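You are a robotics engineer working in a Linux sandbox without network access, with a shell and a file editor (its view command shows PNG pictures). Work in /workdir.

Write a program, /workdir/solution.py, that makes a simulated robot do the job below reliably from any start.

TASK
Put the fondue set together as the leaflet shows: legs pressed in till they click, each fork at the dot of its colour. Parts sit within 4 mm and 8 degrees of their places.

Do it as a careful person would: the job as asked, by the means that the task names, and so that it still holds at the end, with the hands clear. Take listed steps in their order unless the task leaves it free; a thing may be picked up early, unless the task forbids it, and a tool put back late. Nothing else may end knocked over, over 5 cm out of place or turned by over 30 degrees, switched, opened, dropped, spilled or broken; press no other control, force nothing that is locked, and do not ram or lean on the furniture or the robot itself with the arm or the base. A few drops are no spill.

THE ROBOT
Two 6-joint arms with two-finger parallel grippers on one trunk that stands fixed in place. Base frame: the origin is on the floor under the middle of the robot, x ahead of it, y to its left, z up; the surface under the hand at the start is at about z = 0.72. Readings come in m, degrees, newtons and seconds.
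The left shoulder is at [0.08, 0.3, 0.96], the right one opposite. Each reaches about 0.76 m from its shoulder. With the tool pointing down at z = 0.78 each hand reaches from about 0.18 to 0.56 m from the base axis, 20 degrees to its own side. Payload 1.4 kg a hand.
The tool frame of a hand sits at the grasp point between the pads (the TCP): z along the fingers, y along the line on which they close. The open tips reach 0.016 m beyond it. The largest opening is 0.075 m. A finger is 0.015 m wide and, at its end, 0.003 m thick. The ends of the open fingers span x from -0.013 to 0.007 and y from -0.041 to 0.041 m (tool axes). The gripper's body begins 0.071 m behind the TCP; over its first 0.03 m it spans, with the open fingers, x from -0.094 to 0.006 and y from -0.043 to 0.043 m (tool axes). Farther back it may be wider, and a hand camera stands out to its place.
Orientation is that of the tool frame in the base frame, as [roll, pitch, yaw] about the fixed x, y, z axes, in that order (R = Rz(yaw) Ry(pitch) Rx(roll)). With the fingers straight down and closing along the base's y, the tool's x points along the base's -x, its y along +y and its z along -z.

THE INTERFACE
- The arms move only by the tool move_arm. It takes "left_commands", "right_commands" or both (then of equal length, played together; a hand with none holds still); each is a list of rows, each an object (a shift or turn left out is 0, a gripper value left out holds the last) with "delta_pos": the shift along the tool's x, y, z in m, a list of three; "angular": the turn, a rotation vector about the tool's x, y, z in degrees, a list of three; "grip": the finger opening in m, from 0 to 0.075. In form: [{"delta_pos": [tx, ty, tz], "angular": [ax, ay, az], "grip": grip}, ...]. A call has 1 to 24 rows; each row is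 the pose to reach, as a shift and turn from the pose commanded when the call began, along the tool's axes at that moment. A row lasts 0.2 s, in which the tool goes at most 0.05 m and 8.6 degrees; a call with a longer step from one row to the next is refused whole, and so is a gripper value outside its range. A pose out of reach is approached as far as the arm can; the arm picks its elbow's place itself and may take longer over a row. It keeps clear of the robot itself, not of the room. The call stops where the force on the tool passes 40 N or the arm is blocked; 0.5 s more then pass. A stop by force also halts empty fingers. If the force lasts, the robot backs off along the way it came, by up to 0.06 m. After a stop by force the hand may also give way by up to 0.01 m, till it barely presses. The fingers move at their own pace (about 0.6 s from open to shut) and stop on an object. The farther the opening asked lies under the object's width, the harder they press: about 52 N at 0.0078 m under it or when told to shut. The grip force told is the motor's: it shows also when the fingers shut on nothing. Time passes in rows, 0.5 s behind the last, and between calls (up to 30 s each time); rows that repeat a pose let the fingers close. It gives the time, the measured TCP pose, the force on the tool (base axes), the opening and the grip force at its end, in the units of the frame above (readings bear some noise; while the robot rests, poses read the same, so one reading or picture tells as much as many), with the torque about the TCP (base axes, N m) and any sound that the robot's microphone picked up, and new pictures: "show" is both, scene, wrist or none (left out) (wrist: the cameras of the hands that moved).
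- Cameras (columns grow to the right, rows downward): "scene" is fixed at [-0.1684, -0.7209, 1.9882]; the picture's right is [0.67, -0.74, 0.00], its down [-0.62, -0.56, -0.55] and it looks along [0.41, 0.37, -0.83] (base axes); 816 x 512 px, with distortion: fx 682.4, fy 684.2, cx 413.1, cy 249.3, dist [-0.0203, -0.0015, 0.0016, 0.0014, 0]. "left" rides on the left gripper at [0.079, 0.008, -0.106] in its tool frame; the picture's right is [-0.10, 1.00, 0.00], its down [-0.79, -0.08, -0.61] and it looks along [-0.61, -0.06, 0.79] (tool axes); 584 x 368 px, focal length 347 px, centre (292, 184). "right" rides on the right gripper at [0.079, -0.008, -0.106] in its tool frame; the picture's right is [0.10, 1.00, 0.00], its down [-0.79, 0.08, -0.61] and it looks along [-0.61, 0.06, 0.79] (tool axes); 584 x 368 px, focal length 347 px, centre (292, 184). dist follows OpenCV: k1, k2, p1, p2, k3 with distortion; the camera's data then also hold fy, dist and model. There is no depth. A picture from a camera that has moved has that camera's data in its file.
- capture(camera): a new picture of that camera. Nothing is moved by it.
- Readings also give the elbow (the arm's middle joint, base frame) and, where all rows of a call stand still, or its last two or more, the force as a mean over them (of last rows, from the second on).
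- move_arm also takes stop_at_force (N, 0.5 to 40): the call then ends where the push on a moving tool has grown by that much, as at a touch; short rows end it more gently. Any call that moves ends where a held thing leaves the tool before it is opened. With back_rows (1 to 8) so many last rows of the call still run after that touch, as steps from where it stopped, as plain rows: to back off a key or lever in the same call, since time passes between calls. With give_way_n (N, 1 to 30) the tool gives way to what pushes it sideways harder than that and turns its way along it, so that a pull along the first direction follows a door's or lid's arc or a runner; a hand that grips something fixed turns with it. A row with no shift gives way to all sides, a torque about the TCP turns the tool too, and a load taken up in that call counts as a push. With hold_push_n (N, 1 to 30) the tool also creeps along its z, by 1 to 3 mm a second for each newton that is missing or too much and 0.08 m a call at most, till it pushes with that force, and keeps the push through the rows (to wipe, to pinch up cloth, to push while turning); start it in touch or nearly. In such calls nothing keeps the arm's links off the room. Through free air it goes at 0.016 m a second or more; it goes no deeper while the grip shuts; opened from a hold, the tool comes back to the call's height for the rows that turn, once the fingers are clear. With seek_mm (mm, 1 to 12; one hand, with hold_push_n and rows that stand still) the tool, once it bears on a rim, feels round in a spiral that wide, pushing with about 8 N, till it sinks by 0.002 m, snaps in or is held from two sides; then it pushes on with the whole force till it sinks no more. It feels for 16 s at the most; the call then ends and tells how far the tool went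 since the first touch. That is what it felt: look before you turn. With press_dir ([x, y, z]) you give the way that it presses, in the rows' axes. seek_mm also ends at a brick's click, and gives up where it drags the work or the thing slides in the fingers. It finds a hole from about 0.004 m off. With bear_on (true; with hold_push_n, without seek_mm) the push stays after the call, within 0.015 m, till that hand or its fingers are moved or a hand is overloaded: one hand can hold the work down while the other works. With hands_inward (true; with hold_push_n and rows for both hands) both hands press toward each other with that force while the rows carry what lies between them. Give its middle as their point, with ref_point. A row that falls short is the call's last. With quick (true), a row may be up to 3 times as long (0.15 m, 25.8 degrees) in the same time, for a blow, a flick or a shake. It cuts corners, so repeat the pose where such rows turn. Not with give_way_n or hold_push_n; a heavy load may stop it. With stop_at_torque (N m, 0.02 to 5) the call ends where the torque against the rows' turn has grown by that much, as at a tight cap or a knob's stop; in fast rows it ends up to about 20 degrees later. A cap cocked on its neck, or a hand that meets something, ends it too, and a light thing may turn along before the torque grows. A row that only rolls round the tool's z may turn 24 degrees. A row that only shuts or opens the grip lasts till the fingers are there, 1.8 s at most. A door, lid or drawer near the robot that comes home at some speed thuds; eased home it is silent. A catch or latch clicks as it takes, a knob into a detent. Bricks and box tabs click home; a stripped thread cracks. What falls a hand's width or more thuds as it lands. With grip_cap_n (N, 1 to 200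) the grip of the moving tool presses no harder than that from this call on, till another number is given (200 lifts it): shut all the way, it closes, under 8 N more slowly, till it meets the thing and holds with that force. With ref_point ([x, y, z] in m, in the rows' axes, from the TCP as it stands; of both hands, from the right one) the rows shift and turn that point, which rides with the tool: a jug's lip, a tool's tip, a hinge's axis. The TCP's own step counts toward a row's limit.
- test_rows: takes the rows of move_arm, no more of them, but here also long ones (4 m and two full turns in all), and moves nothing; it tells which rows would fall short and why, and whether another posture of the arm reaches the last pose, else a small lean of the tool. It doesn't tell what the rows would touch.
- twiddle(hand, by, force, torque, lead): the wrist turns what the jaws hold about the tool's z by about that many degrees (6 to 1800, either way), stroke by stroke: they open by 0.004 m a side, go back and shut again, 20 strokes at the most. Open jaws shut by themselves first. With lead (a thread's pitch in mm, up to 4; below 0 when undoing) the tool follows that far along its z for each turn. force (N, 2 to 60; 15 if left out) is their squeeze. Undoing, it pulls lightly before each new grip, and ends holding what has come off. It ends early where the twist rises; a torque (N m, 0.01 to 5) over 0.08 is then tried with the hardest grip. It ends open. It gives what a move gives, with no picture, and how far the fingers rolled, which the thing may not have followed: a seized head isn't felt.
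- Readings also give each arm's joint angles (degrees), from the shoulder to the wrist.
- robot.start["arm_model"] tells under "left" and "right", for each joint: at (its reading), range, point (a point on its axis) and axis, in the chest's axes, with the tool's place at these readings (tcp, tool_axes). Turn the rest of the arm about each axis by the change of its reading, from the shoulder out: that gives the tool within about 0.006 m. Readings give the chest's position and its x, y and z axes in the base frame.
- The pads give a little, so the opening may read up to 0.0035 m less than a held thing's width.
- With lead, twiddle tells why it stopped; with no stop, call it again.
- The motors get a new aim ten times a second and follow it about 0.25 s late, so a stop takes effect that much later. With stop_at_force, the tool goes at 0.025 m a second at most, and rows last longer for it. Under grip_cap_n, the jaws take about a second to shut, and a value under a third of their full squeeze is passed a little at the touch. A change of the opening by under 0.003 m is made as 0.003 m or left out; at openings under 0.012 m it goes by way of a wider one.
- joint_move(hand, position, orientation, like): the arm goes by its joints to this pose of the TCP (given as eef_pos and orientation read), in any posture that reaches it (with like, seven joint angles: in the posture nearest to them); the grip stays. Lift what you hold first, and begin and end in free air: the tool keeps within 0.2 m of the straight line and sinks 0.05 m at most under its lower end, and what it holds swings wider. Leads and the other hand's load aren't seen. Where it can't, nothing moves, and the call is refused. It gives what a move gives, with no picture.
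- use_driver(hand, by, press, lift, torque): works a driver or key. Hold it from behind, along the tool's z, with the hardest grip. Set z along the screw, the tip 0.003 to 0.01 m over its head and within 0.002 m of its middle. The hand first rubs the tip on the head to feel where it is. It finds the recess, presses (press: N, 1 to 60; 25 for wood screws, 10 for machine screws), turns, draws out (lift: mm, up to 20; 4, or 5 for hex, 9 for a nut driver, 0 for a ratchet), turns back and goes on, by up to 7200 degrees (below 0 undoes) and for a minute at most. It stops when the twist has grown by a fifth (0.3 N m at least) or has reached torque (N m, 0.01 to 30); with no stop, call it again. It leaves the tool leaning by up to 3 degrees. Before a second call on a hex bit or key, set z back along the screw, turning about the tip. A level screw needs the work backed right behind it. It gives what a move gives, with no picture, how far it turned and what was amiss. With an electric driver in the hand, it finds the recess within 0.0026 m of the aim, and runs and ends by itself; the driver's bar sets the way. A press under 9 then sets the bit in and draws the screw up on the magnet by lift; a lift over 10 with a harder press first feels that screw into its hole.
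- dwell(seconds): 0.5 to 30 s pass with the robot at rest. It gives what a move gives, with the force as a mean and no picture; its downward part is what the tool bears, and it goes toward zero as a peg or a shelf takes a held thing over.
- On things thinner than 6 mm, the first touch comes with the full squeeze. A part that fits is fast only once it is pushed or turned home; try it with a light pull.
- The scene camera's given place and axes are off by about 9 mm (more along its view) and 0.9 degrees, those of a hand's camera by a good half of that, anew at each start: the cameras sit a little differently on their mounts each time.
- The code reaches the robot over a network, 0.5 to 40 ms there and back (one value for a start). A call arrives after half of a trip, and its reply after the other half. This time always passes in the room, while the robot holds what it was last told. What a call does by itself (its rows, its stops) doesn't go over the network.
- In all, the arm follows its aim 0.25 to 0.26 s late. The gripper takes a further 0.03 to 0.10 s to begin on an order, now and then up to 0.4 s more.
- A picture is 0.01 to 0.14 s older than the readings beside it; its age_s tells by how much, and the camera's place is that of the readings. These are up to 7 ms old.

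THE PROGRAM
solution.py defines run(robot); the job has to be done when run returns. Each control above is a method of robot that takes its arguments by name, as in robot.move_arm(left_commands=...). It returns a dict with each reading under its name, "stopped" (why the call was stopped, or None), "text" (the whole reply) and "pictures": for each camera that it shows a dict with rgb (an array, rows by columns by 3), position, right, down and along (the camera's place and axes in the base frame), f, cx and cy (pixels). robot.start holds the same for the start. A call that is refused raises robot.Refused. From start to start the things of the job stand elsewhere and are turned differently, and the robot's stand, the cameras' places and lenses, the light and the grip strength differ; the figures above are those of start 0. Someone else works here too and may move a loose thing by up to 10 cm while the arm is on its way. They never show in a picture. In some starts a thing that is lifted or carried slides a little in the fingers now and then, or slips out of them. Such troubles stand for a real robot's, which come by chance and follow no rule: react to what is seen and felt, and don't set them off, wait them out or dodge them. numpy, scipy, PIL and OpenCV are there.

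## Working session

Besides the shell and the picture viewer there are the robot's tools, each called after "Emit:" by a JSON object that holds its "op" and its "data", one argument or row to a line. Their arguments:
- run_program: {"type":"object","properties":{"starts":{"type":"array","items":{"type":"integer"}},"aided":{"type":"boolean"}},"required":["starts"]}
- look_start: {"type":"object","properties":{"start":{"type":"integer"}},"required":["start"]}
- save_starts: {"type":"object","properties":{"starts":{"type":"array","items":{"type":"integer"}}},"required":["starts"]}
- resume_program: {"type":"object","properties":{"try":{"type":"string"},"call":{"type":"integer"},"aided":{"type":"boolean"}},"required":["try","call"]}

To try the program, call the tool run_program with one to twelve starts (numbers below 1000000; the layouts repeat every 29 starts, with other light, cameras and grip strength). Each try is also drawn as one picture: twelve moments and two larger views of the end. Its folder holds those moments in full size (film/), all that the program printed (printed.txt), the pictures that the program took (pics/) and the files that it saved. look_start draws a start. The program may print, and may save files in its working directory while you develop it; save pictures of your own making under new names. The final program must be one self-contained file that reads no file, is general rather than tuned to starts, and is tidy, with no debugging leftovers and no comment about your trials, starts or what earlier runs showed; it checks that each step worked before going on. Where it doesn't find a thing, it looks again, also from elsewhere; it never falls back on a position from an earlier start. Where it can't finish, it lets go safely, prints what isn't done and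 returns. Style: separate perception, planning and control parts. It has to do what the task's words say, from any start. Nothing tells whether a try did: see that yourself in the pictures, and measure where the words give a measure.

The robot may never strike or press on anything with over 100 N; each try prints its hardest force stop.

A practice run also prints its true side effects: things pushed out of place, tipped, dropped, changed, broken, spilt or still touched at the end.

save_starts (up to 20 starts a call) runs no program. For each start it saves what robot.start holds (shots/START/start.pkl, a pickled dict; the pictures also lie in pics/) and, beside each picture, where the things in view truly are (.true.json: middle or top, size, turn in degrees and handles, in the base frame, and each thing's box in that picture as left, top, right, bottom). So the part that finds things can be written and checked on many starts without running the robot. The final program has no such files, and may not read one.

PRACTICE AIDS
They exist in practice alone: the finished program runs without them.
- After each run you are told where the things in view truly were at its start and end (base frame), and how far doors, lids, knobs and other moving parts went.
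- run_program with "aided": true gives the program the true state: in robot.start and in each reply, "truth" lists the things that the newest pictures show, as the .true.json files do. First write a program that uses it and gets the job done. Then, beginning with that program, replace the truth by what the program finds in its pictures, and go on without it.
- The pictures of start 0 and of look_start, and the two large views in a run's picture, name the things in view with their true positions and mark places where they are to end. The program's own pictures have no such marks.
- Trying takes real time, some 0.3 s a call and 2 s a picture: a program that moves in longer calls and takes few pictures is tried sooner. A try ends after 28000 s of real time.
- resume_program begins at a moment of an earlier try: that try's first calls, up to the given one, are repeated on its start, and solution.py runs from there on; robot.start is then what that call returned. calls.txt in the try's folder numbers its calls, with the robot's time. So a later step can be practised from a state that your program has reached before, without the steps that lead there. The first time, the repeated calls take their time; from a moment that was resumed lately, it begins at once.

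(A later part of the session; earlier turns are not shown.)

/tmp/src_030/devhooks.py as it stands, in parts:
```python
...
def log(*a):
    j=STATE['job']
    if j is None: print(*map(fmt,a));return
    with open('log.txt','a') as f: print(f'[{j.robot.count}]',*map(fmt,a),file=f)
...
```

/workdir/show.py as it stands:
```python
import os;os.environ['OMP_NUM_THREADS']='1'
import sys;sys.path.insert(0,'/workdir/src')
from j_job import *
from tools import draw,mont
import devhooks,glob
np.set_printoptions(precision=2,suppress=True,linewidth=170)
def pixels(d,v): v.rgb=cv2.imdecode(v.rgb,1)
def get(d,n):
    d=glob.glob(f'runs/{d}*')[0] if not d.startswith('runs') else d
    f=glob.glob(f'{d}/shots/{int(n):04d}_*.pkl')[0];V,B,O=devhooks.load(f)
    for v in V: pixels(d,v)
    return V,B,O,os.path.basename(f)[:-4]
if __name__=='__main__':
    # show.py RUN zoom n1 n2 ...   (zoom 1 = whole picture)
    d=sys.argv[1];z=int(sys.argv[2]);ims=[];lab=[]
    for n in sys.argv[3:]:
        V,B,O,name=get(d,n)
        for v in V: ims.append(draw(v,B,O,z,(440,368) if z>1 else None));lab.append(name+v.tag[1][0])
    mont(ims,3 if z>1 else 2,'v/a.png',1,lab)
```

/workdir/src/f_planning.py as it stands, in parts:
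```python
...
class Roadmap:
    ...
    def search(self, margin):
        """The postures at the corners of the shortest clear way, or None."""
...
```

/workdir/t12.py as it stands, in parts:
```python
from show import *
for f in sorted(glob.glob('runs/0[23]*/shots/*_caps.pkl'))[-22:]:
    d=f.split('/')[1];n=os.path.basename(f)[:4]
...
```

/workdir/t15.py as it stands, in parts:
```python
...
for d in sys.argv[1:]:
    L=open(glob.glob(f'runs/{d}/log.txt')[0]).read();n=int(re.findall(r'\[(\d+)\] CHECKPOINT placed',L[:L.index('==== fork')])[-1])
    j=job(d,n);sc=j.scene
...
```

View /workdir/v/a.png

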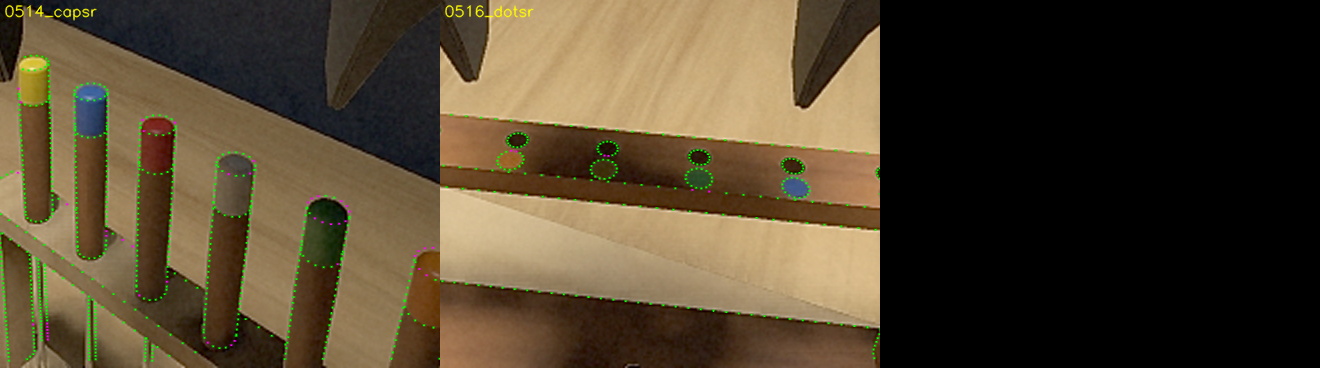

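```bash
cd /workdir; cat > t16.py <<'E'
from show import *
import re
for d in sorted(glob.glob('runs/0*')):
    cs=sorted(glob.glob(d+'/shots/*_caps.pkl'));ds=sorted(glob.glob(d+'/shots/*_dots.pkl'))
    if not cs or not ds: continue
    try: t=open(d+'/log.txt').read()
    except: continue
    m=re.search(r'colours (\[.*?\]) caps (\[\[.*?\]\]) dots (\[\[.*?\]\])',t,re.S)
    if not m: continue
    caps,dots=np.array(eval(m[2]))/10,np.array(eval(m[3]))/10
    out=[]
    for w in ((1,1.5,.6),(1,1.5,0),(1,2.5,0)):
        c,dd=(np.subtract(x,x.mean(0))*w for x in (caps,dots))
        C=((dd[:,None]-c)**2).sum(2)
        from itertools import permutations
        s=sorted((sum(C[i,p[i]] for i in range(6)),p) for p in permutations(range(6)))
        out.append(f'{"".join(map(str,s[0][1]))} {s[0][0]:.2f} +{s[1][0]-s[0][0]:.2f}')
    print(d,' | '.join(out))
E
python3 t16.py
```

```text
runs/022_start38 241503 1.58 +1.03 | 241503 0.37 +1.00 | 241503 0.55 +2.77
runs/022_start46 241503 1.43 +0.95 | 241503 0.42 +1.01 | 241503 0.56 +2.81
runs/022_start54 241503 0.83 +0.99 | 241503 0.44 +0.86 | 241503 0.59 +2.47
runs/023_start58 241503 2.24 +0.35 | 241503 0.38 +0.74 | 241503 0.87 +2.11
runs/023_start75 241503 1.91 +0.52 | 241503 0.30 +0.77 | 241503 0.38 +2.29
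runs/024_start81 241503 1.14 +0.79 | 241503 0.45 +1.10 | 241503 0.90 +3.06
runs/024_start86 241503 0.63 +0.91 | 241503 0.49 +0.77 | 241503 0.79 +2.16
runs/026_start110 241503 1.64 +0.34 | 241503 0.43 +0.90 | 241503 0.68 +2.69
runs/026_start111 241503 0.66 +1.12 | 241503 0.33 +0.97 | 241503 0.49 +2.76
runs/030_start117 241503 1.05 +0.95 | 241503 0.24 +0.85 | 241503 0.26 +2.16
runs/030_start118 241503 1.64 +0.57 | 241503 0.44 +0.86 | 241503 0.79 +2.33
runs/030_start135 241503 1.48 +0.73 | 241503 1.28 +0.58 | 241503 1.91 +1.43
runs/030_start140 352014 1.92 +0.67 | 352014 1.67 +0.50 | 352014 2.47 +0.39
runs/030_start144 352014 1.49 +0.99 | 352014 1.21 +0.77 | 352014 1.86 +0.59
runs/031_start124 241503 1.98 +1.12 | 241503 0.25 +1.15 | 241503 0.33 +3.18
runs/031_start132 241503 1.55 +0.84 | 241503 0.37 +0.93 | 241503 0.51 +2.57
runs/031_start137 241503 1.76 +1.33 | 241503 0.43 +1.19 | 241503 0.55 +3.28
runs/031_start142 241053 2.40 +0.10 | 241503 0.51 +0.51 | 241503 1.02 +1.43
```

```bash
cd /workdir; cat src/i_hands.py
```

```text
from h_eyes import *

# =============================================================================
# Control: taking a part, setting it down, and fitting it into its place
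# =============================================================================

HOVER = 0.0025            # how far over the lip of its place a part is lined up
SPOTS = lattice((0.0036, 0.0036, 0), 0.0003)      # where its place may truly be, from where the cameras put it
SEEN = 0.35               # the share of a part's edges that shows if it is where it is thought to be


class Worker(Explorer):
    """Handles one part at a time."""

    def __init__(self, robot):
        super().__init__(robot)
        self.doubts = 0           # how many looks in a row have not shown the base where it should be

    def look(self, arm):
        """A view from a hand's camera. Where it shows the base, that corrects what is thought of the arm."""
        scene, view = self.scene, self.snap(arm)
        if any(orient(view, anchors, 0.006, scene.things()) is not None for anchors in (scene.landmarks(), [scene.base])):
            self.doubts = 0
            arm.set_bias(step_between(arm.calibration.truth(arm.reading), view.pose @ inverse(arm.mount)))
        elif support([view], scene.base, scene.things())[1] > 120:
            shot('nobase', [view], scene.assembly(), scene.things())  # dev
            log('DOUBT', arm.side)  # dev
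            self.doubts += 1
            if self.doubts % 2 == 0:
                raise Lost(scene.base, "the base is not where it was")
        return view

    def inspect(self, arm, part, reach):
        """Finds anew, with a hand's camera, a part that lies in front of the fingers."""
        view, before = self.look(arm) if self.scene.is_on_base(part) else self.snap(arm), part.pose
        share = track([view], part, self.scene.things(), (reach, reach, 0.004), 1 if part.stuck else 8)
        log('inspect', part.name, share, 'moved', (part.place - before[:3, 3]) / MM, 'tilt', tilt_of(part.pose), 'bias', arm.bias[:3] / MM)  # dev
        shot('inspect', [view], [part, self.scene.base], self.scene.things())  # dev
        if share is not None and share < 0.4:
            part.pose = before
            raise Lost(part, f"the {part.name} is not where it was")

    def approach(self, part, transfer):
        """Brings the open hand over a part and looks at it. Returns whether the part lies as the plan has it."""
        arm, stop, before = self.arms[transfer.side], transfer.take, part.pose
        self.make_way(arm)
        arm.grip(stop.gap)
        self.go(arm, shifted(stop.tool, stop.away))
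        self.inspect(arm, part, 0.01)
        stop.tool = part.pose @ inverse(before) @ stop.tool
        return apart(before, part.pose)[0] < 0.003 and before[:3, 2] @ part.pose[:3, 2] > np.cos(np.radians(3))

    def take(self, part, transfer):
        """Goes down to a part, grips it and lifts it free."""
        arm, stop, grip = self.arms[transfer.side], transfer.take, transfer.grip
        hold = inverse(part.pose) @ stop.tool
        try:
            arm.settle(shifted(stop.tool, stop.away), 0.002, tries=2)
            arm.follow(shifted(stop.tool, unit(stop.away) * 0.008))
            self.inspect(arm, part, 0.004)
            arm.settle(part.pose @ hold, MM)
            log('at grip', (arm.tool[:3, 3] - (part.pose @ hold)[:3, 3]) / MM, arm.force)  # dev
            if arm.miss(part.pose @ hold) > 0.005:
                raise Trouble(f"the fingers do not get to the {part.name}")
            arm.grip(0)
            log('gap', arm.gap / MM, transfer.grip.width / MM, arm.told('grip_force'), arm.force)  # dev
            if not max(0.3 * grip.width, grip.width - 0.005) < arm.gap < grip.width + 0.003:
                raise Trouble(f"the fingers did not close on the {part.name}")
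        except Trouble as trouble:
            arm.grip(stop.gap)
            arm.slide(shifted(stop.tool, stop.away))
            raise Lost(part, str(trouble)) from trouble
        part.origin, part.pose = part.pose, part.pose @ hold @ inverse(grip.shut)
        arm.width = min(grip.width, arm.gap + MM)
        arm.hold(part)
        arm.held[1, 3] -= (arm.held @ grip.shut)[1, 3]
        arm.follow(shifted(arm.tool, stop.lift))
        if not part.kind.is_rod:          # one view does not tell how a rod leans
            centred = arm.held
            self.measure(arm, [self.snap(arm)])
            if abs(arm.held[1, 3] - centred[1, 3]) > 0.003:       # the pads leave it no room for that
                arm.held, part.pose = centred, arm.tool @ centred

    def measure(self, arm, views, bearers=()):
        """Finds how the held part sits in the fingers, and where the parts that are to bear it stand.

        Returns whether the views agree that it is in the fingers.
        """
        part, things, before = arm.part, self.scene.things(), arm.held
        for reach, angles, needed in ((0.006, (-12, -6, 6, 12), SEEN), (0.014, range(-48, 49, 8), LIKELY)):
            part.pose = arm.tool @ arm.held
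            share = track(views, part, things, reach, 3, [arm.tool @ pose(rot_y(angle)) @ arm.held for angle in angles])
            if share is None or share > needed:
                break
        is_seen = share is not None and share > needed
        if not is_seen:
            part.pose = arm.tool @ arm.held
        else:
            priors = {part: (part.pose, spread(2, 2)), **{body: (body.pose, spread((1, 1, 0.7), 0.7)) for body in bearers}}
            if len(views) > 1:
                priors.update({view: (view.pose, spread(1.5, 0.3)) for view in views})
            fit(list(product(views, [part, self.scene.base, *bearers])), priors, things, (1.5, 1, 1))
            arm.set_bias(step_between(arm.calibration.truth(arm.reading), views[0].pose @ inverse(arm.mount)), False)
            arm.hold(part)
            for body in bearers:
                body.pose = body.seat.snug(body.pose)
        log('measure', len(views), share, 'slid', (arm.held - before)[:3, 3] / MM, turn_of(arm.held[:3, :3] @ before[:3, :3].T), 'bias', arm.bias[:3] / MM, 'gap', arm.gap / MM)  # dev
        shot('measure', views, [part, self.scene.base, *bearers], things)  # dev
        return is_seen or share is None

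    def let_go(self, arm, stop):
        arm.hold(None)
        arm.grip(stop.gap)
        arm.slide(shifted(arm.tool, stop.away / 3))
        arm.follow(shifted(arm.tool, stop.away * 2 / 3))

    def set_down(self, arm, places):
        """Sets the held part down at the first of these poses that its grip allows."""
        part, bodies = arm.part, self.scene.obstacles(arm.part)
        slopes = (0, 7, 14, 22, 32) if part.kind.is_rod else (0,)     # a rod may have to be leant on its lower end
        stops = (Station(arm, part.kind, raised(sloped(part.kind, T, slope), height), bodies, grips=[arm.grasp]).best(0)
                 for height in (0, 0.01, 0.025) for slope in slopes for T in places)
        stop = next(filter(None, stops), None)
        if not stop:
            raise Trouble(f"there is no place to put the {part.name} down")
        rest = stop.tool @ arm.held
        log('set down', part.name, rest[:3, 3] / MM, tilt_of(rest))  # dev
        self.make_way(arm)
        self.go(arm, shifted(stop.tool, stop.lift))
        self.measure(arm, [self.snap(arm)])
        arm.follow(raised(rest, 0.005) @ inverse(arm.held))
        arm.press(3, 9)
        self.let_go(arm, stop)
        middle = Body(part.shape, rest).middle
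        level = align(rest[:3, 2], rest[:3, 2] * (1, 1, 0)) if part.kind.is_rod else np.eye(3)
        part.pose = part.kind.resting(level @ rest[:3, :3], np.r_[middle[:2], self.scene.ground([middle])])
        self.inspect(arm, part, 0.01)

    def deliver(self, arm, seat):
        """Sets the held part in its place, lets go and backs off."""
        part = seat.wants = arm.part
        stops = (seat_station(arm, seat, self.scene.obstacles(part), [arm.grasp], drop).best(0) for drop in part.kind.drops)
        stop = next(filter(None, stops), None)
        if not stop:
            raise Misheld(f"the {part.name} cannot be put in as it sits in the fingers")
        fitting = FITTINGS.get(part.name, Fitting)(self, arm, seat, stop)
        self.make_way(arm)
        self.go(arm, fitting.goal(seat.clear + 0.008))
        arm.claims = [stop.tool, shifted(stop.tool, stop.away)]
        try:
            fitting.put_in()
            self.let_go(arm, stop)
        except Trouble:
            if arm.part:
                fitting.withdraw(seat.clear + 0.008)
            raise
        finally:
            arm.claims = []
        fitting.confirm()

    def drag_base(self, arm, hold, way):
        """Pinches the base, the tool's pose on it being hold, and slides it by this way."""
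        base, back = self.scene.base, pose(p=(0, 0, -0.04))
        self.make_way(arm)
        arm.grip(0.04)
        self.go(arm, base.pose @ hold @ back)
        self.look(arm)
        try:
            arm.follow(base.pose @ hold)
            arm.settle(base.pose @ hold, MM)
            arm.grip(0)
            if arm.gap < 0.008:
                raise Trouble("the fingers did not close on the base")
            hold = inverse(base.pose) @ arm.tool
            arm.drag_along(way)
            log('dragged', (arm.tool[:3, 3] - (base.pose @ hold)[:3, 3] - way) / MM, arm.force, arm.gap / MM)  # dev
            self.scene.move_base(arm.tool @ inverse(hold))
        finally:
            arm.grip(0.04)
            log('released', (arm.tool[:3, 3] - (base.pose @ hold)[:3, 3]) / MM, arm.force)  # dev
            arm.slide(arm.tool @ back)


class Fitting:
    """One hand puts a part into its place while the other one's camera watches."""

    ATTEMPTS = 6

    def __init__(self, worker, arm, seat, stop):
        self.worker, self.arm, self.seat, self.part, self.kind = worker, arm, seat, arm.part, seat.kind
        self.eye, self.watching = worker.arms[other(arm.side)], False
        release = inverse(seat.pose) @ stop.tool @ arm.held
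        self.spin, self.drop = pose(release[:3, :3]), release[2, 3]
        self.bearers = [] if seat.bearer is seat.base else [seat.bearer]
        self.foot = UP * (self.kind.shape.bounds[0, 2] + MM)
        self.levers = self.foot[None]         # the points of the part that have to be lined up
        self.spot, self.chances = np.zeros(3), np.exp(-0.5 * (norm(SPOTS, axis=1) / 0.0012) ** 2)

    def goal(self, height):
        """The tool's pose with the part so high over its place."""
        return raised(self.seat.pose @ self.spin, height) @ inverse(self.arm.held)

    def hover(self):
        """The tool's pose with the part just over the lip of its place, at the spot that is to be tried next."""
        return shifted(self.goal(self.kind.depth + HOVER), self.spot)

    def rule_out(self, offset):
        """Notes that the part did not go in at this offset, and picks the likeliest spot that is left."""
        play = self.kind.play
        self.chances *= 1 - 0.85 * np.exp(-(norm(SPOTS[:, :2] - offset[:2], axis=1) / play) ** 4)
        fits = np.exp(-norm(SPOTS[:, None] - SPOTS, axis=2) ** 2 / (play ** 2 + (0.7 * MM) ** 2))
        self.spot = SPOTS[(fits @ self.chances).argmax()]

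    @property
    def offset(self):
        """From its place to the part's lower end."""
        return apply(self.part.pose, self.foot) - apply(self.seat.pose, self.foot)

    def watch(self, swing=0, slant=50):
        """Points the free hand's camera, from a new side, at where the part meets its place. Returns whether it could."""
        skin = self.part.skin
        rim = skin[skin[:, 2] < skin[:, 2].min() + (0.06 if self.kind.name == "fork" else 0.008)]
        rim = rim[::max(1, len(rim) // 12)]
        points = np.vstack([rim, rim - UP * (self.offset[2] - self.kind.depth)])
        direction = looking(bearing(points.mean(0) - SHOULDER[self.eye.side]) + swing, slant)
        moved = self.worker.aim(self.eye, points, 0.17 + 0.6 * np.ptp(rim[:, 0]), direction, self.part, self.seat.bearer,
                                unlike=(self.eye.tool @ self.eye.mount)[:3, 3] if self.watching else None)
        self.watching |= moved
        return moved

    def views(self):
        return [self.worker.look(arm) for arm in (self.arm, self.eye)[:1 + self.watching]]

    def measure(self):
        return self.worker.measure(self.arm, self.views(), self.bearers)

    def settle(self, tool, tolerance, tries):
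        return self.arm.settle(tool, tolerance, apply(self.arm.held, self.levers), tries, -UP)

    def withdraw(self, height):
        """Draws the part straight up till it is so high over its place."""
        if self.offset[2] < height - MM:
            self.arm.follow(raised(self.arm.tool, height - self.offset[2]))

    def line_up(self, attempt):
        """Brings the part just over the lip of its place, by what the cameras show. Returns whether it is there."""
        for n in range(4):
            if not (self.measure() or self.watch(30 * (-1) ** attempt) and self.measure()):
                raise Trouble(f"the {self.part.name} is not to be seen in the fingers")
            miss = norm(self.offset[:2] - self.spot[:2])
            log('hover', self.offset / MM, 'tilt', tilt_of(self.part.pose), 'yaw', wrap(yaw_of(self.part.pose) - yaw_of(self.seat.pose @ self.spin)))  # dev
            if miss > 0.003:
                self.withdraw(self.kind.depth + 0.004)
                self.arm.slide(self.goal(max(self.offset[2], self.kind.depth + 0.005 + miss / 3)))
            if miss < 0.008 and not self.settle(self.hover(), 0.15 * MM + 0.3 * self.kind.play, 4):
                self.withdraw(self.kind.depth + 0.012)
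            elif (n or attempt) and miss < (0.003 if n < 2 else 0.005):
                log('settled', self.offset / MM, 'tilt', tilt_of(self.part.pose), self.arm.force)  # dev
                return True
        return False

    def is_in(self):
        """Whether the part, under a light push, has sunk below the lip of its place."""
        return self.offset[2] < self.kind.depth - min(0.005, 0.5 * self.kind.depth + 0.0012)

    def enter(self, attempt):
        """Lets the part down at one spot after another, the likeliest first. Returns whether it went in."""
        for n in range(2 + attempt):
            if n:
                self.withdraw(self.kind.depth + HOVER + MM)
                self.settle(self.hover(), 0.7 * MM, 2)
            self.arm.press(4, 8)
            log('pecked', self.offset / MM, 'tilt', tilt_of(self.part.pose), self.arm.force)  # dev
            if self.is_in():
                return True
            self.rule_out(self.offset)
        return False

    def lower(self):
        """Takes a part that is past the lip all the way down. Returns whether it is seen to be there."""
        if self.offset[2] > 0.0005:
            self.arm.press(4, 6 + int(self.offset[2] / 0.0016))
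            log('pressed', self.offset / MM, 'tilt', tilt_of(self.part.pose), self.arm.force)  # dev
        is_seen = self.measure()
        log('down', self.offset / MM, 'tilt', tilt_of(self.part.pose))  # dev
        return is_seen and self.offset[2] < 0.0025 and norm(self.offset[:2]) < 0.006

    def put_in(self):
        self.watch()
        for attempt in range(self.ATTEMPTS):
            if self.line_up(attempt) and self.enter(attempt) and self.lower():
                return
            self.withdraw(self.kind.depth + HOVER + 0.003)
        raise Misheld(f"the {self.part.name} does not go into its place")

    def confirm(self):
        """Looks whether the part, let go, sits in its place; in doubt, from another side too."""
        part, scene, left_at = self.part, self.worker.scene, self.part.pose
        scene.lost.append(part)
        views = self.views()
        for is_last in (False, True):
            part.pose = self.seat.pose @ self.spin
            share = track(views, part, scene.things(), 0.006, 3, [left_at])
            log('PLACED', part.name, share, self.offset / MM, 'tilt', tilt_of(part.pose), 'yaw', wrap(yaw_of(part.pose) - yaw_of(self.seat.pose)))  # dev
            shot('placed', views, [part, scene.base, *self.bearers], scene.things())  # dev
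            if share is None or share > SEEN and self.seat.holds(part.pose):
                scene.lost.remove(part)
                part.seat, part.pose = self.seat, self.seat.snug(part.pose)
                return
            if is_last or not self.watch(45 * SIGN[self.eye.side]):
                raise Trouble(f"the {part.name} did not stay in its place")
            views.append(self.worker.look(self.eye))


class TinFitting(Fitting):
    """The fingers would meet the burner's rim, so the tin is let go just over the burner's floor."""

    def lower(self):
        if self.offset[2] > self.drop + MM:
            self.arm.slide(raised(self.arm.tool, self.drop - self.offset[2]))
        is_seen = self.measure()
        log('down', self.offset / MM, 'tilt', tilt_of(self.part.pose))  # dev
        return is_seen and self.offset[2] < self.drop + 0.004 and norm(self.offset[:2]) < 0.005


class CoverFitting(Fitting):
    """The cover fits too closely to be let down level."""

    ATTEMPTS, LEAN, OUT, DRAW = 8, 8.0, 0.0025, 0.004

    def enter(self, attempt):
        """Lets one side down outside the burner's rim, draws it against the rim, and levels the cover."""
        arm = self.arm
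        way = unit(arm.tool[:3, 1] * (1, 1, 0)) * (-1) ** attempt
        level = self.goal(self.kind.depth + HOVER) @ arm.held

        def tool(aside, lean):
            return nudged(level, np.r_[way * aside, np.cross(UP, way) * np.radians(lean)]) @ inverse(arm.held)

        self.settle(tool(self.OUT, self.LEAN), 0.7 * MM, 3)
        arm.press(3, 4, [*(tool(aside, self.LEAN) for aside in np.linspace(self.OUT, -self.DRAW, 7)),
                         *(tool(-self.DRAW, lean) for lean in np.linspace(self.LEAN, 0, 7)),
                         *(tool(aside, 0) for aside in np.linspace(-self.DRAW, 0, 6))])
        log('hooked', self.offset / MM, 'tilt', tilt_of(self.part.pose), arm.force)  # dev
        return self.is_in()


class LegFitting(Fitting):
    """A leg is home only once it has clicked."""

    def __init__(self, worker, *arguments):
        super().__init__(worker, *arguments)
        self.clicks = worker.link.clicks

    @property
    def has_clicked(self):
        return self.worker.link.clicks > self.clicks

    def lower(self):
        """Presses the leg home. A leaning hand is pushed aside by that and would jam the leg, so it gives way."""
        self.arm.press(4, 6 + max(0, int(self.offset[2] / 0.0016)))
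        if self.offset[2] > 0.006 and not self.has_clicked:
            return False
        for force, gives_way in ((26, tilt_of(self.arm.tool) < 147), (29, True)):
            if not self.has_clicked:
                self.arm.press(force, 10, **({"give_way_n": 2} if gives_way else {}))
                log('clicked', force, gives_way, self.offset / MM, 'tilt', tilt_of(self.part.pose), self.arm.force, re.findall('heard.*', self.arm.link.reply['text']))  # dev
        return True

    def confirm(self):
        """A leg that has not clicked is left standing in its socket, to be gripped anew."""
        self.part.pose = self.seat.pose
        if not self.has_clicked:
            raise Trouble("the leg did not click")
        self.part.seat = self.seat


class ForkFitting(Fitting):
    """A fork's tip is out of its own hand's sight, so the other hand looks at it from two sides."""

    ATTEMPTS = 14

    def __init__(self, *arguments):
        super().__init__(*arguments)
        self.swings = [-45 * SIGN[self.eye.side], 25 * SIGN[self.eye.side]]

    def watch(self, swing=0, slant=60):
        self.swings.reverse()
        return super().watch(swing + self.swings[0], slant)

    def measure(self):
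        views = self.views()
        if self.watch():
            views.append(self.worker.look(self.eye))
        return self.worker.measure(self.arm, views)

    def enter(self, attempt):
        """Lets the fork down once: a push turns it in the fingers, so it has to be looked at before the next."""
        offset = self.offset
        self.arm.press(2.5, 8)
        log('pecked', self.offset / MM, 'tilt', tilt_of(self.part.pose), self.arm.force)  # dev
        if not self.is_in():
            self.rule_out(offset)
        return self.is_in()

    def sink(self, height):
        """Lets the fork down, under a light push, till it is so high over its place. Returns whether it got there."""
        while self.offset[2] > height:
            before = self.offset[2]
            self.arm.press(3, 5 + min(4, int((before - height) / 0.004)))
            log('sunk', self.offset / MM, 'tilt', tilt_of(self.part.pose), self.arm.force)  # dev
            if self.offset[2] > height:
                if before - self.offset[2] < 0.004:
                    return False
                self.arm.slide(self.goal(self.offset[2]))
        return True

    def lower(self):
        if not (self.sink(self.kind.depth - 0.03) and self.measure()):
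            return False
        mouth = self.seat.pose[:3, 3] - self.part.place
        log('in hole', np.cross(mouth, self.part.pose[:3, 2]) / MM, 'tilt', tilt_of(self.part.pose))  # dev
        if norm(np.cross(mouth, self.part.pose[:3, 2])) > 0.005:
            return False
        self.arm.slide(self.goal(self.offset[2]))
        self.sink(0.002)
        is_seen = self.worker.measure(self.arm, self.views())
        log('down', self.offset / MM, 'tilt', tilt_of(self.part.pose))  # dev
        return is_seen and norm(self.part.place - self.seat.pose[:3, 3]) < 0.008


class RingFitting(Fitting):
    """The ring's three eyes have to go over the legs' pins at once."""

    def __init__(self, worker, *arguments):
        super().__init__(worker, *arguments)
        self.bearers = worker.scene.named("leg")
        self.levers = np.insert(np.subtract(SOCKETS, CENTRE) * MM, 2, 0, axis=1)


class GuardFitting(Fitting):
    """The guard has much play in the pot, so it is brought to the middle once it is in."""

    def lower(self):
        is_down = super().lower()
        for _ in range(2):
            middle = (self.seat.pose + on_base(self.seat.base, CENTRE, 0))[:3, 3] / 2
            miss = (middle - self.part.place) * (1, 1, 0)
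            if is_down and norm(miss) > MM:
                self.arm.slide(shifted(self.arm.tool, miss * min(1.0, 0.0025 / norm(miss)) + UP * 0.0004))
                is_down = self.measure()
                log('centred', miss / MM, self.offset / MM)  # dev
        return is_down


FITTINGS = {"tin": TinFitting, "cover": CoverFitting, "leg": LegFitting, "fork": ForkFitting, "ring": RingFitting,
            "guard": GuardFitting}
```

```bash
cd /workdir; ./lg 031_start132 '====|Trouble|DOUBT|MET|haul|BASE|FOUND|set down|PLACED fork' 150 | sed -n '12,80p'; ls runs/031_start132 | head -50
```

```text
[237] ==== haul [21.2,-17.4,0.0] ('right', array([-54.71712965,  57.2632569 ,  37.41806592]), np.float64(10.000000000000028))
[251] CHECKPOINT haul cpu 87 t 385
[257] BASE moved [2.6,4.7,0.0] 4.31 at [430.0,-152.0,729.0] 6.19
[257] ==== leg left 0.31 from [582.1,213.8,729.0] lean 40.00 grip [-5.3,0.0,60.5] open 31.40
[261] ==== leg left 0.31 from [583.5,209.0,727.5] lean 40.37 grip [-5.3,0.0,60.5] open 31.40
[296] ==== leg left 0.04 from [581.9,263.8,729.0] lean 20.00 grip [-4.4,0.0,61.5] open 31.40
[301] ==== leg left 0.04 from [579.9,261.4,728.2] lean 20.19 grip [-4.4,0.0,61.5] open 31.40
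[334] ==== leg left 0.31 from [582.4,163.8,729.0] lean 40.00 grip [-5.3,0.0,60.5] open 31.40
[371] ==== cup right 0.01 from [272.9,89.0,729.5] lean 11.33 grip [-5.1,0.0,35.3] open 73.00
[404] ==== cup left 0.04 from [463.0,166.1,731.1] lean 10.48 grip [-5.1,0.0,35.3] open 73.00
[410] ==== cup left 0.04 from [463.1,167.8,728.0] lean 10.27 grip [-5.1,0.0,35.3] open 73.00
[443] ==== cup right 0.02 from [421.2,46.3,729.5] lean 11.48 grip [-5.1,0.0,35.3] open 73.00
[449] ==== cup right 0.03 from [420.5,43.0,729.4] lean 9.93 grip [-5.1,0.0,35.3] open 73.00
[478] ==== cup left 2.42 from [752.7,177.3,720.8] lean 42.42 grip [-29.1,-4.0,32.1] open 28.66
[522] ==== fork right 0.74 from [415.6,-591.4,850.5] lean 50.00 grip [-5.0,0.0,62.2] open 33.60
[525] ==== fork right 0.88 from [415.3,-595.8,850.1] lean 49.55 grip [-5.0,0.0,62.2] open 33.60
[581] PLACED fork 0.57 [-2.1,1.8,0.9] tilt 0.56 yaw 20.00
[582] ==== fork right 0.14 from [307.3,-592.4,850.5] lean 40.00 grip [-5.3,0.0,48.5] open 33.60
[587] ==== fork right 0.20 from [313.6,-596.9,846.4] lean 40.77 grip [-5.3,0.0,48.5] open 33.60
[720] PLACED fork 0.61 [1.2,-0.1,2.2] tilt 0.31 yaw 20.00
[721] ==== fork right 0.82 from [487.8,-590.7,850.5] lean 50.00 grip [-5.0,0.0,62.2] open 33.60
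[726] ==== fork right 0.97 from [486.9,-595.0,849.7] lean 49.75 grip [-5.0,0.0,47.2] open 24.60
[845] PLACED fork 0.66 [-0.2,1.1,1.3] tilt 0.15 yaw 10.00
[846] ==== fork right 0.11 from [343.4,-592.1,850.5] lean 40.00 grip [-5.3,0.0,48.5] open 33.60
[851] ==== fork right 0.11 from [346.3,-594.2,848.1] lean 39.76 grip [-5.3,0.0,48.5] open 33.60
[908] PLACED fork 0.69 [-1.4,0.5,0.4] tilt 0.95 yaw 10.00
[909] ==== fork right 0.12 from [451.7,-591.0,850.5] lean 40.00 grip [-5.3,0.0,48.5] open 33.60
[914] ==== fork right 0.12 from [456.1,-591.6,848.7] lean 39.71 grip [-5.3,0.0,48.5] open 33.60
[1037] PLACED fork 0.72 [-0.0,0.0,0.5] tilt 0.35 yaw 30.00
[1038] ==== fork right 0.13 from [379.5,-591.7,850.5] lean 40.00 grip [-5.3,0.0,48.5] open 33.60
[1333] Trouble the fork does not go into its place
[1334] set down fork [445.4,88.0,749.9] 83.00
[1348] Trouble the fork is not where it was
[1358] FOUND fork 0.73 [461.2,180.5,735.5] 89.54
[1358] ==== fork left 4.55 from [461.2,180.5,735.5] lean 15.54 grip [11.9,0.0,60.8] open 33.60
[1361] Trouble there is no way to take the fork
[1362] Trouble there is no way to take the fork
[1363] Trouble there is no way to take the fork
[1364] Trouble there is no way to take the fork
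calls.txt
ck_1038.pkl
ck_116.pkl
ck_1334.pkl
ck_1349.pkl
ck_1362.pkl
ck_1363.pkl
ck_1364.pkl
ck_154.pkl
ck_187.pkl
ck_205.pkl
ck_237.pkl
ck_251.pkl
ck_296.pkl
ck_334.pkl
ck_371.pkl
ck_404.pkl
ck_443.pkl
ck_478.pkl
ck_48.pkl
ck_515.pkl
ck_582.pkl
ck_721.pkl
ck_79.pkl
ck_846.pkl
ck_909.pkl
film
film.png
log.txt
pics
printed.txt
raw.txt
shots
solution.py
src
```

```bash
cd /workdir; cat src/f_planning.py
```

```text
from c_models import *

# =============================================================================
# Planning: grips, paths and viewpoints that are in reach and touch nothing
# =============================================================================

SLACK = 2.5               # degrees that every joint keeps from its ends
FAR = 0.03                # clearances beyond this count as equal


def with_radius(points):
    return np.c_[points, np.zeros(len(points))]


class Room:
    """What an arm has to keep clear of."""

    def __init__(self, bodies, floor=TABLE):
        self.bodies, self.floor = [*bodies, TRUNK], floor
        self.backs = [inverse(body.pose) for body in self.bodies]
        corners = np.array([apply(body.pose, list(product(*body.shape.bounds.T))) for body in self.bodies])
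        self.low, self.high = corners.min(1) - FAR, corners.max(1) + FAR

    def gaps(self, balls):
        """How far each ball (x, y, z, radius) is from everything."""
        points, radii = balls[..., :3].reshape(-1, 3), balls[..., 3].ravel()
        gaps = np.minimum(points[:, 2] - radii - self.floor, FAR)
        low, high = points - radii[:, None], points + radii[:, None]
        for k in np.flatnonzero(((self.low < high.max(0)) & (self.high > low.min(0))).all(1)):
            near = np.flatnonzero(((self.low[k] < high) & (self.high[k] > low)).all(1))
            if len(near):
                found = self.bodies[k].shape.distance(apply(self.backs[k], points[near])) - radii[near]
                gaps[near] = np.minimum(gaps[near], found)
        return gaps.reshape(balls.shape[:-1])

    def clearance(self, side, tools, gap, load=None):
        """The least gap of hand, arm and load (points in the tool's frame) at each pose of the tool."""
        local = hand_balls(gap)
        if load is not None:
            local = np.vstack([local, with_radius(load)])
        hand = np.concatenate([apply(tools, local[:, :3]), np.tile(local[:, 3:], (len(tools), 1, 1))], -1)
        return self.gaps(np.concatenate([hand, arm_balls(side, solve(side, tools)[0])], 1)).min(1)


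def strain(q, slack):
    """How near a posture is to the joints' ends or to the full stretch."""
    return np.exp(-slack / 7) + np.exp((STRAIGHT + LEAST_BEND - q[..., 2]) / 4)


def posture_cost(q, slack):
    """How much a posture is disliked: strained, or with a twisted wrist."""
    return 1.5 * strain(q, slack) + 0.3 * ((q[..., 4] - 90) / 40) ** 2 + 0.3 * (q[..., 5] / 80) ** 2


def crowding(clearance, wanted):
    return 2 * max(0.0, 1 - clearance / wanted) ** 2


@dataclass
class Stop:
    """A hand at a part, taking it or leaving it."""
    cost: float
    tool: np.ndarray      # the tool's pose with the part at rest
    gap: float            # the opening with which the fingers pass the part
    away: np.ndarray      # the shift of the empty hand to where it is clear of the part
    lift: np.ndarray      # the shift of the full hand to where the part is free


class Station:
    """Finds how one hand can best work at a part that rests at a pose, for each of its grips."""

    def __init__(self, arm, kind, rest, bodies, stuck=0.0, opening=(0.02, 0.011), grips=None):
        self.arm, self.kind, self.rest, self.stuck, self.opening = arm, kind, rest, stuck, opening
        self.grips = grips or kind.grips
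        self.room, self.crowded = Room(bodies), Room([*bodies, Body(kind.shape, rest)])
        self.tools = (rest @ pose(rot_z(kind.turns))) @ np.array([grip.tool for grip in self.grips])[:, None]
        centre = pose(attitude(bearing(rest[:3, 3] - SHOULDER[arm.side]), 30), rest[:3, 3])
        error = step_between(centre, arm.reading_for(centre))
        read = pose(turn(np.degrees(error[3:])) @ self.tools[..., :3, :3], self.tools[..., :3, 3] + error[:3])
        q, slack = solve(arm.side, read)
        self.costs = np.where(slack > SLACK - 2, posture_cost(q, np.maximum(slack, 0)), np.inf)
        self.bounds, self.surcharges = self.costs.min(1), np.array([grip.cost for grip in self.grips], float)
        self.found = {}

    def best(self, index):
        """The cheapest Stop with this grip, or None."""
        if index not in self.found:
            best = None
            for k in np.argsort(self.costs[index]):
                if self.costs[index, k] >= (best.cost if best else np.inf):
                    break
                stop = self.check(self.grips[index], self.tools[index, k], self.costs[index, k])
                if stop and (not best or stop.cost < best.cost):
                    best = stop
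            self.found[index] = best
        return self.found[index]

    def check(self, grip, tool, cost):
        side = self.arm.side
        gaps = [min(grip.span + extra, OPEN) for extra in self.opening]
        if self.room.clearance(side, tool[None], gaps[-1])[0] < MM or not self.arm.reaches(tool, gaps[-1]):
            return None
        inward = -heading(bearing(tool[:3, 3] - SHOULDER[side]))
        load = apply(inverse(grip.shut), self.kind.shape.skin)
        if self.stuck:
            lifts = [self.rest[:3, 2] * (self.stuck + 0.008)]
        else:
            lifts = [UP * (0.032 if self.kind.name == "tin" else 0.025) + inward * back for back in (0, 0.015, -0.02, 0.035, -0.04)]
        lift, lift_cost = self.way_out(tool, grip.width, lifts, lambda tools: min(
            self.room.clearance(side, tools, grip.width).min(), 2 * self.room.gaps(with_radius(apply(tools[-1], load))).min()))
        if lift is None:
            return None
        top = apply(self.rest, self.kind.shape.skin)[:, 2].max() - tool[2, 3] + 0.028
        ways = [unit(way) for way in (UP * 0.4 - tool[:3, 2], UP, -tool[:3, 2], UP + inward)]
        aways = [way * min(top / max(way[2], 0.1), 0.055 if way[2] < 0.95 else top) for way in ways]
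        best = None
        for n, gap in enumerate(gaps):
            away, away_cost = self.way_out(tool, gap, aways, lambda tools: min(
                self.room.clearance(side, tools, gap).min(), 3 * self.crowded.clearance(side, tools, gap).min()))
            if away is not None and (not best or cost + lift_cost + away_cost + 0.3 * n < best.cost):
                best = Stop(cost + lift_cost + away_cost + 0.3 * n, tool, gap, away, lift)
                if away_cost < 0.3:
                    break
        return best

    def way_out(self, tool, gap, shifts, clearance_of):
        """The best of these shifts of the tool, and its cost."""
        best = None, np.inf
        for n, shift in enumerate(shifts):
            if 0.15 * n < best[1] and self.arm.reaches(shifted(tool, shift), gap):
                clearance = clearance_of(shifted(tool, np.linspace(0, 1, 3 + int(norm(shift) / 0.02))[:, None] * shift))
                cost = 0.15 * n + crowding(clearance, 0.006)
                if norm(shift) > 0.07:
                    cost += strain(*solve(self.arm.side, self.arm.reading_for(shifted(tool, shift))))
                if clearance > MM and cost < best[1]:
                    best = shift, cost
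        return best


@dataclass
class Transfer:
    """One hand takes a part and sets it down elsewhere."""
    cost: float
    side: str
    grip: Grip
    take: Stop
    leave: Stop
    rest: np.ndarray      # where the part is to come to rest


def best_transfer(sources, targets, limit=np.inf):
    """The cheapest Transfer under the limit between Stations, which are given for each hand."""
    options = sorted((source.surcharges[k] + source.bounds[k] + target.bounds[k], n, k)
                     for n, (source, target) in enumerate(zip(sources, targets))
                     for k in range(len(source.bounds)))
    best = None
    for bound, n, k in options:
        if bound >= (best.cost if best else limit):
            break
        take = sources[n].best(k)
        leave = take and targets[n].best(k)
        if leave:
            cost = sources[n].surcharges[k] + take.cost + leave.cost
            if cost < (best.cost if best else limit):
                best = Transfer(cost, sources[n].arm.side, sources[n].grips[k], take, leave, targets[n].rest)
    return best


def sloped(kind, T, slope):
    """The pose of a part that lies at T, once it is lifted by so many degrees about its lower end."""
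    foot, R = apply(T, UP * kind.shape.bounds[0, 2]), turn(np.cross(T[:3, 2], UP) * slope)
    return pose(R, foot - R @ foot) @ T


def seat_station(arm, seat, bodies, grips=None, drop=None):
    drop = seat.kind.drops[0] if drop is None else drop
    return Station(arm, seat.kind, raised(seat.pose, drop), bodies, seat.clear - drop, (0.014, 0.008), grips or seat.kind.holds)


class Planner:
    """Chooses which hand brings which part where."""

    EASY = 3.0            # a transfer that costs more is not made if there is a better way
    RELAY = 1.5           # what it costs to put a part down and take it up again

    def __init__(self, arms, scene):
        self.arms, self.scene = list(arms), scene
        self.tried = []           # the part, hand and grip of each transfer so far; a second try had better differ

    def sources(self, part, *gone):
        """How each hand can take a part where it lies, once some other things are gone."""
        stations = [Station(arm, part.kind, part.pose, self.scene.obstacles(part, *gone), part.stuck) for arm in self.arms]
        for station, (moved, side, grip) in product(stations, self.tried):
            if moved is part and side == station.arm.side:
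                station.surcharges += [0.1 + 0.4 * (apart(grip.tool, g.tool)[1] < 8) for g in station.grips]
        return stations

    def effort(self, part, *gone):
        """What it costs to take a part at all."""
        sources = self.sources(part, *gone)
        transfer = best_transfer(sources, sources)
        return (transfer.cost + transfer.grip.cost) / 2 if transfer else np.inf

    def direct(self, seats, part=None):
        """The part for the first of these seats, chosen so that the others can follow, and its Transfer or None."""
        parts = [seats[0].wants or part] if seats[0].wants or part else self.scene.loose(seats[0].kind.name)
        sources, transfers = [self.sources(part) for part in parts], []
        for n, seat in enumerate(seats[:len(parts)]):
            bodies = self.scene.obstacles(*parts) + [Body(seat.kind.shape, earlier.pose) for earlier in seats[:n]]
            targets = [seat_station(arm, seat, bodies) for arm in self.arms]
            transfers.append([best_transfer(source, targets) for source in sources])
        costs = [[min(transfer.cost if transfer else np.inf, 2 * self.EASY) for transfer in row] for row in transfers]
        costs[0] = np.multiply(costs[0], 1.3)       # the easy ones first: that makes room for the others
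        k = linear_sum_assignment(costs)[1][0]
        return parts[k], transfers[0][k]

    def between(self, part, rest):
        """The Transfer of a part to a pose on bare ground, or None."""
        return best_transfer(self.sources(part), self.stations(part, rest, part.kind.holds))

    def stations(self, part, rest, grips):
        return [Station(arm, part.kind, rest, self.scene.obstacles(part), grips=grips) for arm in self.arms]

    def parking_places(self, part, near, avoid=()):
        """Poses in which a part can rest for a while on bare, level ground; roomy ones near a point first."""
        scene, kind = self.scene, part.kind
        spots = lattice((0.18, 0.42, 0), 0.03) + (0.43, scene.base.place[1] + 0.03, 0)
        spots[:, 2] = scene.ground(spots)
        room = Room([*scene.things(part), *avoid], -np.inf)
        if kind.is_rod or tilt_of(part.pose) > 135:
            ways = [rot_z(yaw) @ rot_y(90) for yaw in range(0, 360, 45)]
        else:
            ways = rot_z([0] if len(kind.turns) == len(ROUND) else np.arange(0, 360 / len(kind.turns), 40))
        places = []
        for R in ways:
            poses = np.array([kind.resting(R, spot) for spot in spots])
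            skins = apply(poses, kind.shape.skin[::max(1, len(kind.shape.skin) // 40)])
            under = scene.ground((spots[:, None] + 1.25 * (skins - spots[:, None])).reshape(-1, 3)).reshape(len(spots), -1)
            space = room.gaps(np.insert(skins, 3, 0.035, axis=2)).min(1) + 0.035
            on_table = TABLE_TOP.distance(apply(inverse(scene.rack.pose), spots)) <= 0
            worth = np.where((np.ptp(under, axis=1) < MM) & (space > 0.012) & on_table,
                             space - 0.1 * norm(spots - near, axis=1), -np.inf)
            for _ in range(max(2, 8 // len(ways))):
                k = worth.argmax()
                if np.isfinite(worth[k]):
                    places.append((worth[k], poses[k]))
                worth[norm(spots - spots[k], axis=1) < 0.08] = -np.inf
        return [T for _, T in sorted(places, key=lambda place: -place[0])]

    def relay(self, part, seat=None, limit=np.inf, avoid=()):
        """The Transfer to a parking place, chosen so that the part can well go on from there to its seat; or None."""
        sources, bodies, best = self.sources(part), self.scene.obstacles(part), None
        targets = seat and [seat_station(arm, seat, bodies) for arm in self.arms]
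        for T in self.parking_places(part, (part.middle + self.scene.base.place) / 2, avoid):
            middles = self.stations(part, T, part.kind.grips)
            first = best_transfer(sources, self.stations(part, T, part.kind.holds), limit)
            second = first and best_transfer(middles, targets or middles, limit - first.cost)
            if second:
                best, limit = first, first.cost + second.cost - 0.3
        return best

    def blocker(self, part):
        """The loose part, if any, that is worth moving to lessen the effort of taking this one."""
        effort = self.effort(part)
        neighbours = [body for body in self.scene.loose() if effort > self.EASY and body is not part and not body.stuck
                      and norm(body.middle - part.middle) < 0.15 + body.shape.radius]
        efforts = [self.effort(part, body) for body in neighbours]
        return neighbours[np.argmin(efforts)] if min(efforts, default=np.inf) < effort - self.RELAY else None

    def haul(self, goal):
        """The arm, and its tool's pose on the base, that can best drag the base to a pose by a socket or a leg."""
        scene, options = self.scene, []
        way = np.array([between(scene.base.pose, goal, share) for share in np.linspace(0, 1, 6)])
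        room, rest = Room(scene.obstacles()), Room(scene.things(*scene.assembly()), -np.inf)
        gaps = rest.gaps(np.insert(apply(way, BASE.skin), 3, 0, axis=2)).min(1)
        if gaps.min() < min(0.008, gaps[0] - MM):
            return None
        for at, tilt, azimuth in product(SOCKETS, (10, 25, 40), range(0, 360, 15)):
            has_leg = any(part.seat and part.seat.at[:2] == at for part in scene.named("leg"))
            hold = pinch((*at, BOARD + (40 if has_leg else 3.5)), azimuth, tilt, 8)
            for arm in self.arms:
                q, slack = solve(arm.side, way @ hold)
                if slack.min() > 3 * SLACK:
                    lever = np.cross(scene.base.pose[:3, :2] @ at * MM, unit(goal[:3, 3] - scene.base.place))[2]
                    options.append((posture_cost(q, slack).max() + 10 * abs(lever) + has_leg, arm, hold))
        for _, arm, hold in sorted(options, key=lambda option: option[0]):
            approach = scene.base.pose @ hold @ pose(p=np.linspace((0, 0, 0), (0, 0, -0.04), 4))
            if (room.clearance(arm.side, approach, 0.04).min() > 0.003 and all(map(arm.reaches, way @ hold))
                    and rest.clearance(arm.side, way @ hold, 0.04).min() > 0.008):
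                return arm, hold
        return None

    def base_aside(self, part):
        """The pose, if any, to which it is worth dragging the base to lessen the effort of taking a part."""
        scene, start, effort = self.scene, self.scene.base.pose, self.effort(part)
        if effort < self.EASY:
            return None
        least, best = self.effort(part, *scene.assembly()), (effort - self.RELAY, None)
        shifts = lattice((0.12, 0.06, 0), (0.02, 0.02, 1))
        for shift in sorted(shifts[shifts[:, 0] <= 0], key=norm)[1:]:
            if least + 10 * norm(shift) < best[0] and self.haul(shifted(start, shift)):
                scene.move_base(shifted(start, shift))
                best = min(best, (self.effort(part) + 10 * norm(shift), shift), key=lambda b: b[0])
                scene.move_base(start)
        spares = () if best[1] is None else (0.012, 0.006, 0)         # it will not stop just where it should
        return next(filter(self.haul, (shifted(start, best[1] + unit(best[1]) * spare) for spare in spares)), None)


def detours(side, start, goal):
    """Joint angles through which a way from one pose to another might lead."""
    poses = []
    middle = forward(side, (solve(side, start)[0] + solve(side, goal)[0]) / 2)[0]
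    for T in (start, goal, middle):
        inward = -heading(bearing(T[:3, 3] - SHOULDER[side]))
        poses += [shifted(T, UP * up + inward * back) for up in (0.025, 0.06, 0.11, 0.17) for back in (0, 0.04, 0.11)]
        poses += [shifted(T, UP * up - inward * 0.05) for up in (0.04, 0.11, 0.17)]
        poses += [shifted(T, -T[:3, 2] * back) for back in (0.04, 0.09)]
        poses += [pose(attitude(bearing(-inward), 30), SHOULDER[side] - inward * out + UP * 0.07) for out in (0.33, 0.45)]
    q, slack = solve(side, np.array(poses))
    return q[slack > SLACK]


def creep_out(arm, reading, tool, room, load):
    """Joint angles along a chain of short steps that leads from a tight spot up into the open."""
    dice, chain = np.random.default_rng(0), []
    for _ in range(9):
        shifts, turns = dice.normal(0, 0.013, (150, 3)) + UP * 0.012, Rotation.from_rotvec(dice.normal(0, 0.05, (150, 3)))
        q, slack = solve(arm.side, pose(turns.as_matrix() @ reading[:3, :3], reading[:3, 3] + shifts))
        tools = pose(turns.as_matrix() @ tool[:3, :3], tool[:3, 3] + shifts)[slack > SLACK][:50]
        if not len(tools):
            break
        k = np.argmax(0.03 * np.log(np.clip(room.clearance(arm.side, tools, arm.gap, load), 1e-5, 0.022)) + tools[:, 2, 3])
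        chain.append(q[slack > SLACK][k])
        tool, reading = tools[k], forward(arm.side, chain[-1])[0]
    return np.reshape(chain, (-1, 6))


class Roadmap:
    """Postures of an arm, the first two being the ends of a way, and the search for that way among them."""

    def __init__(self, arm, q, tools, room, load, cruise):
        self.side, self.gap, self.q, self.room, self.load, self.cruise = arm.side, arm.gap, q, room, load, cruise
        nodes = forward(arm.side, q)[0]
        self.ends, self.own = nodes[:2], arm.own
        self.errors = np.array([step_between(node, tool) for node, tool in zip(nodes, tools)])
        self.at_ends = room.clearance(arm.side, tools[:2], arm.gap, load)
        self.own_at_ends = min(self.own.clearance(arm.side, self.ends, arm.gap).min() - MM, 0.004)
        self.lengths = norm(nodes[:, None, :3, 3] - nodes[:, :3, 3], axis=2) + 0.0015 * np.abs(q[:, None] - q).max(2)

    def is_clear(self, a, b, margin):
        """Whether a leg keeps the margin and the cruising height; near the ends it may be tighter and lower."""
        share = np.linspace(0, 1, 3 + int(self.lengths[a, b] / 0.018))[:, None]
        read = forward(self.side, self.q[a] + (self.q[b] - self.q[a]) * share)[0]
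        error = self.errors[a] + (self.errors[b] - self.errors[a]) * share
        tools = pose(Rotation.from_rotvec(error[:, 3:]).as_matrix() @ read[:, :3, :3], read[:, :3, 3] + error[:, :3])
        offsets = read[:, None, :3, 3] - self.ends[:, :3, 3]
        lowest = self.ends[:, 2, 3] + self.errors[:2, 2] + 0.6 * norm(offsets[..., :2], axis=2) - 0.008
        least, gone = np.minimum(self.at_ends * 0.7, self.at_ends - MM), norm(offsets, axis=2)
        needed = np.maximum(least + 10 * margin * gone, np.minimum(least + 0.3 * gone, MM))
        return ((tools[:, 2, 3] >= np.minimum(lowest.min(1), self.cruise)).all()
                and (self.room.clearance(self.side, tools, self.gap, self.load) >= np.minimum(needed.min(1), margin)).all()
                and (self.own.clearance(self.side, read, self.gap) >= self.own_at_ends).all())

    def search(self, margin):
        """The postures at the corners of the shortest clear way, or None."""
        costs, passed = self.lengths + 0.05, set()
        for _ in range(300):
            before = dijkstra(costs, indices=1, return_predecessors=True)[1]
            if before[0] < 0:
                break
            way = [0]
            while way[-1] != 1:
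                way.append(before[way[-1]])
            for a, b in sorted(set(zip(way, way[1:])) - passed, key=min):
                if not self.is_clear(a, b, margin):
                    costs[a, b] = costs[b, a] = 0
                    break
                passed.add((a, b))
            else:
                return self.q[way]
        return None


def route(arm, start, goal, room, load=None, cruise=0.81):
    """The joint angles at the corners of a clear way from the tool's pose to another, or None."""
    ends = np.array([arm.reading, arm.reading_for(goal)])
    q = np.vstack([solve(arm.side, ends)[0], detours(arm.side, *ends)])
    for margin, is_tight in ((0.02, False), (0.014, True), (0.009, False), (0.005, False)):
        if is_tight:
            q = np.vstack([q, *(creep_out(arm, reading, tool, room, load) for reading, tool in zip(ends, (start, goal)))])
        tools = np.array([start, *(arm.truth_for(T) for T in forward(arm.side, q[1:])[0])])
        clearances = room.clearance(arm.side, tools, arm.gap, load)
        free = clearances >= min(0.7 * clearances[:2].min(), clearances[:2].min() - MM, margin)
        corners = Roadmap(arm, q[free], tools[free], room, load, cruise).search(margin)
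        if corners is not None:
            return corners
    return None


SIGHT = unit(np.array([-0.42, 0, 0.907]))     # the middle of what the fingers leave free, in the tool's axes


def viewpoints(arm, points, room, distance, direction, screens=(), unlike=None):
    """Poses from which the hand's camera sees most of some points, about from this distance and in this direction.

    With unlike, the place of another view, they are chosen to be well to the side of that.
    """
    side, target = arm.side, points.mean(0)
    out = bearing(target - SHOULDER[side])
    swing, tilt, far = np.array(list(product(range(-70, 71, 10), range(-30, 71, 10), (0.85, 1, 1.2, 1.45, 1.8)))).T
    R = attitude(out + swing, tilt)
    cameras = target - R @ SIGHT * (distance * far)[:, None]
    tools = pose(R, cameras - R @ arm.mount[:3, 3])
    q, slack = solve(side, tools)
    costs = posture_cost(q, np.maximum(slack, 0)) + 12 * np.log(far) ** 2 + 12 * (1 - R @ SIGHT @ unit(direction))
    if unlike is not None:
        costs += 6 * np.exp(-(wrap(bearing(cameras - target) - bearing(unlike - target)) / 22) ** 2)
    found = []
    for k in np.argsort(costs):
        if len(found) >= 3 and costs[k] > sorted(found)[2][0]:
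            break
        if slack[k] > SLACK + 3 and room.clearance(side, tools[k:k + 1], arm.gap)[0] > 0.02 and arm.reaches(tools[k], arm.gap):
            hidden = np.zeros(len(points), bool)
            for body in screens:
                back = inverse(body.pose)
                hidden |= body.shape.hides(apply(back, cameras[k]), apply(back, points))
            if not hidden.all():
                found.append((costs[k] + 8 * hidden.mean(), k))
    return [tools[k] for _, k in sorted(found)[:3]]


def looking(azimuth, slant):
    """The direction of a look that slants from straight down toward the azimuth."""
    return heading(azimuth) * np.sin(np.radians(slant)) - UP * np.cos(np.radians(slant))
```

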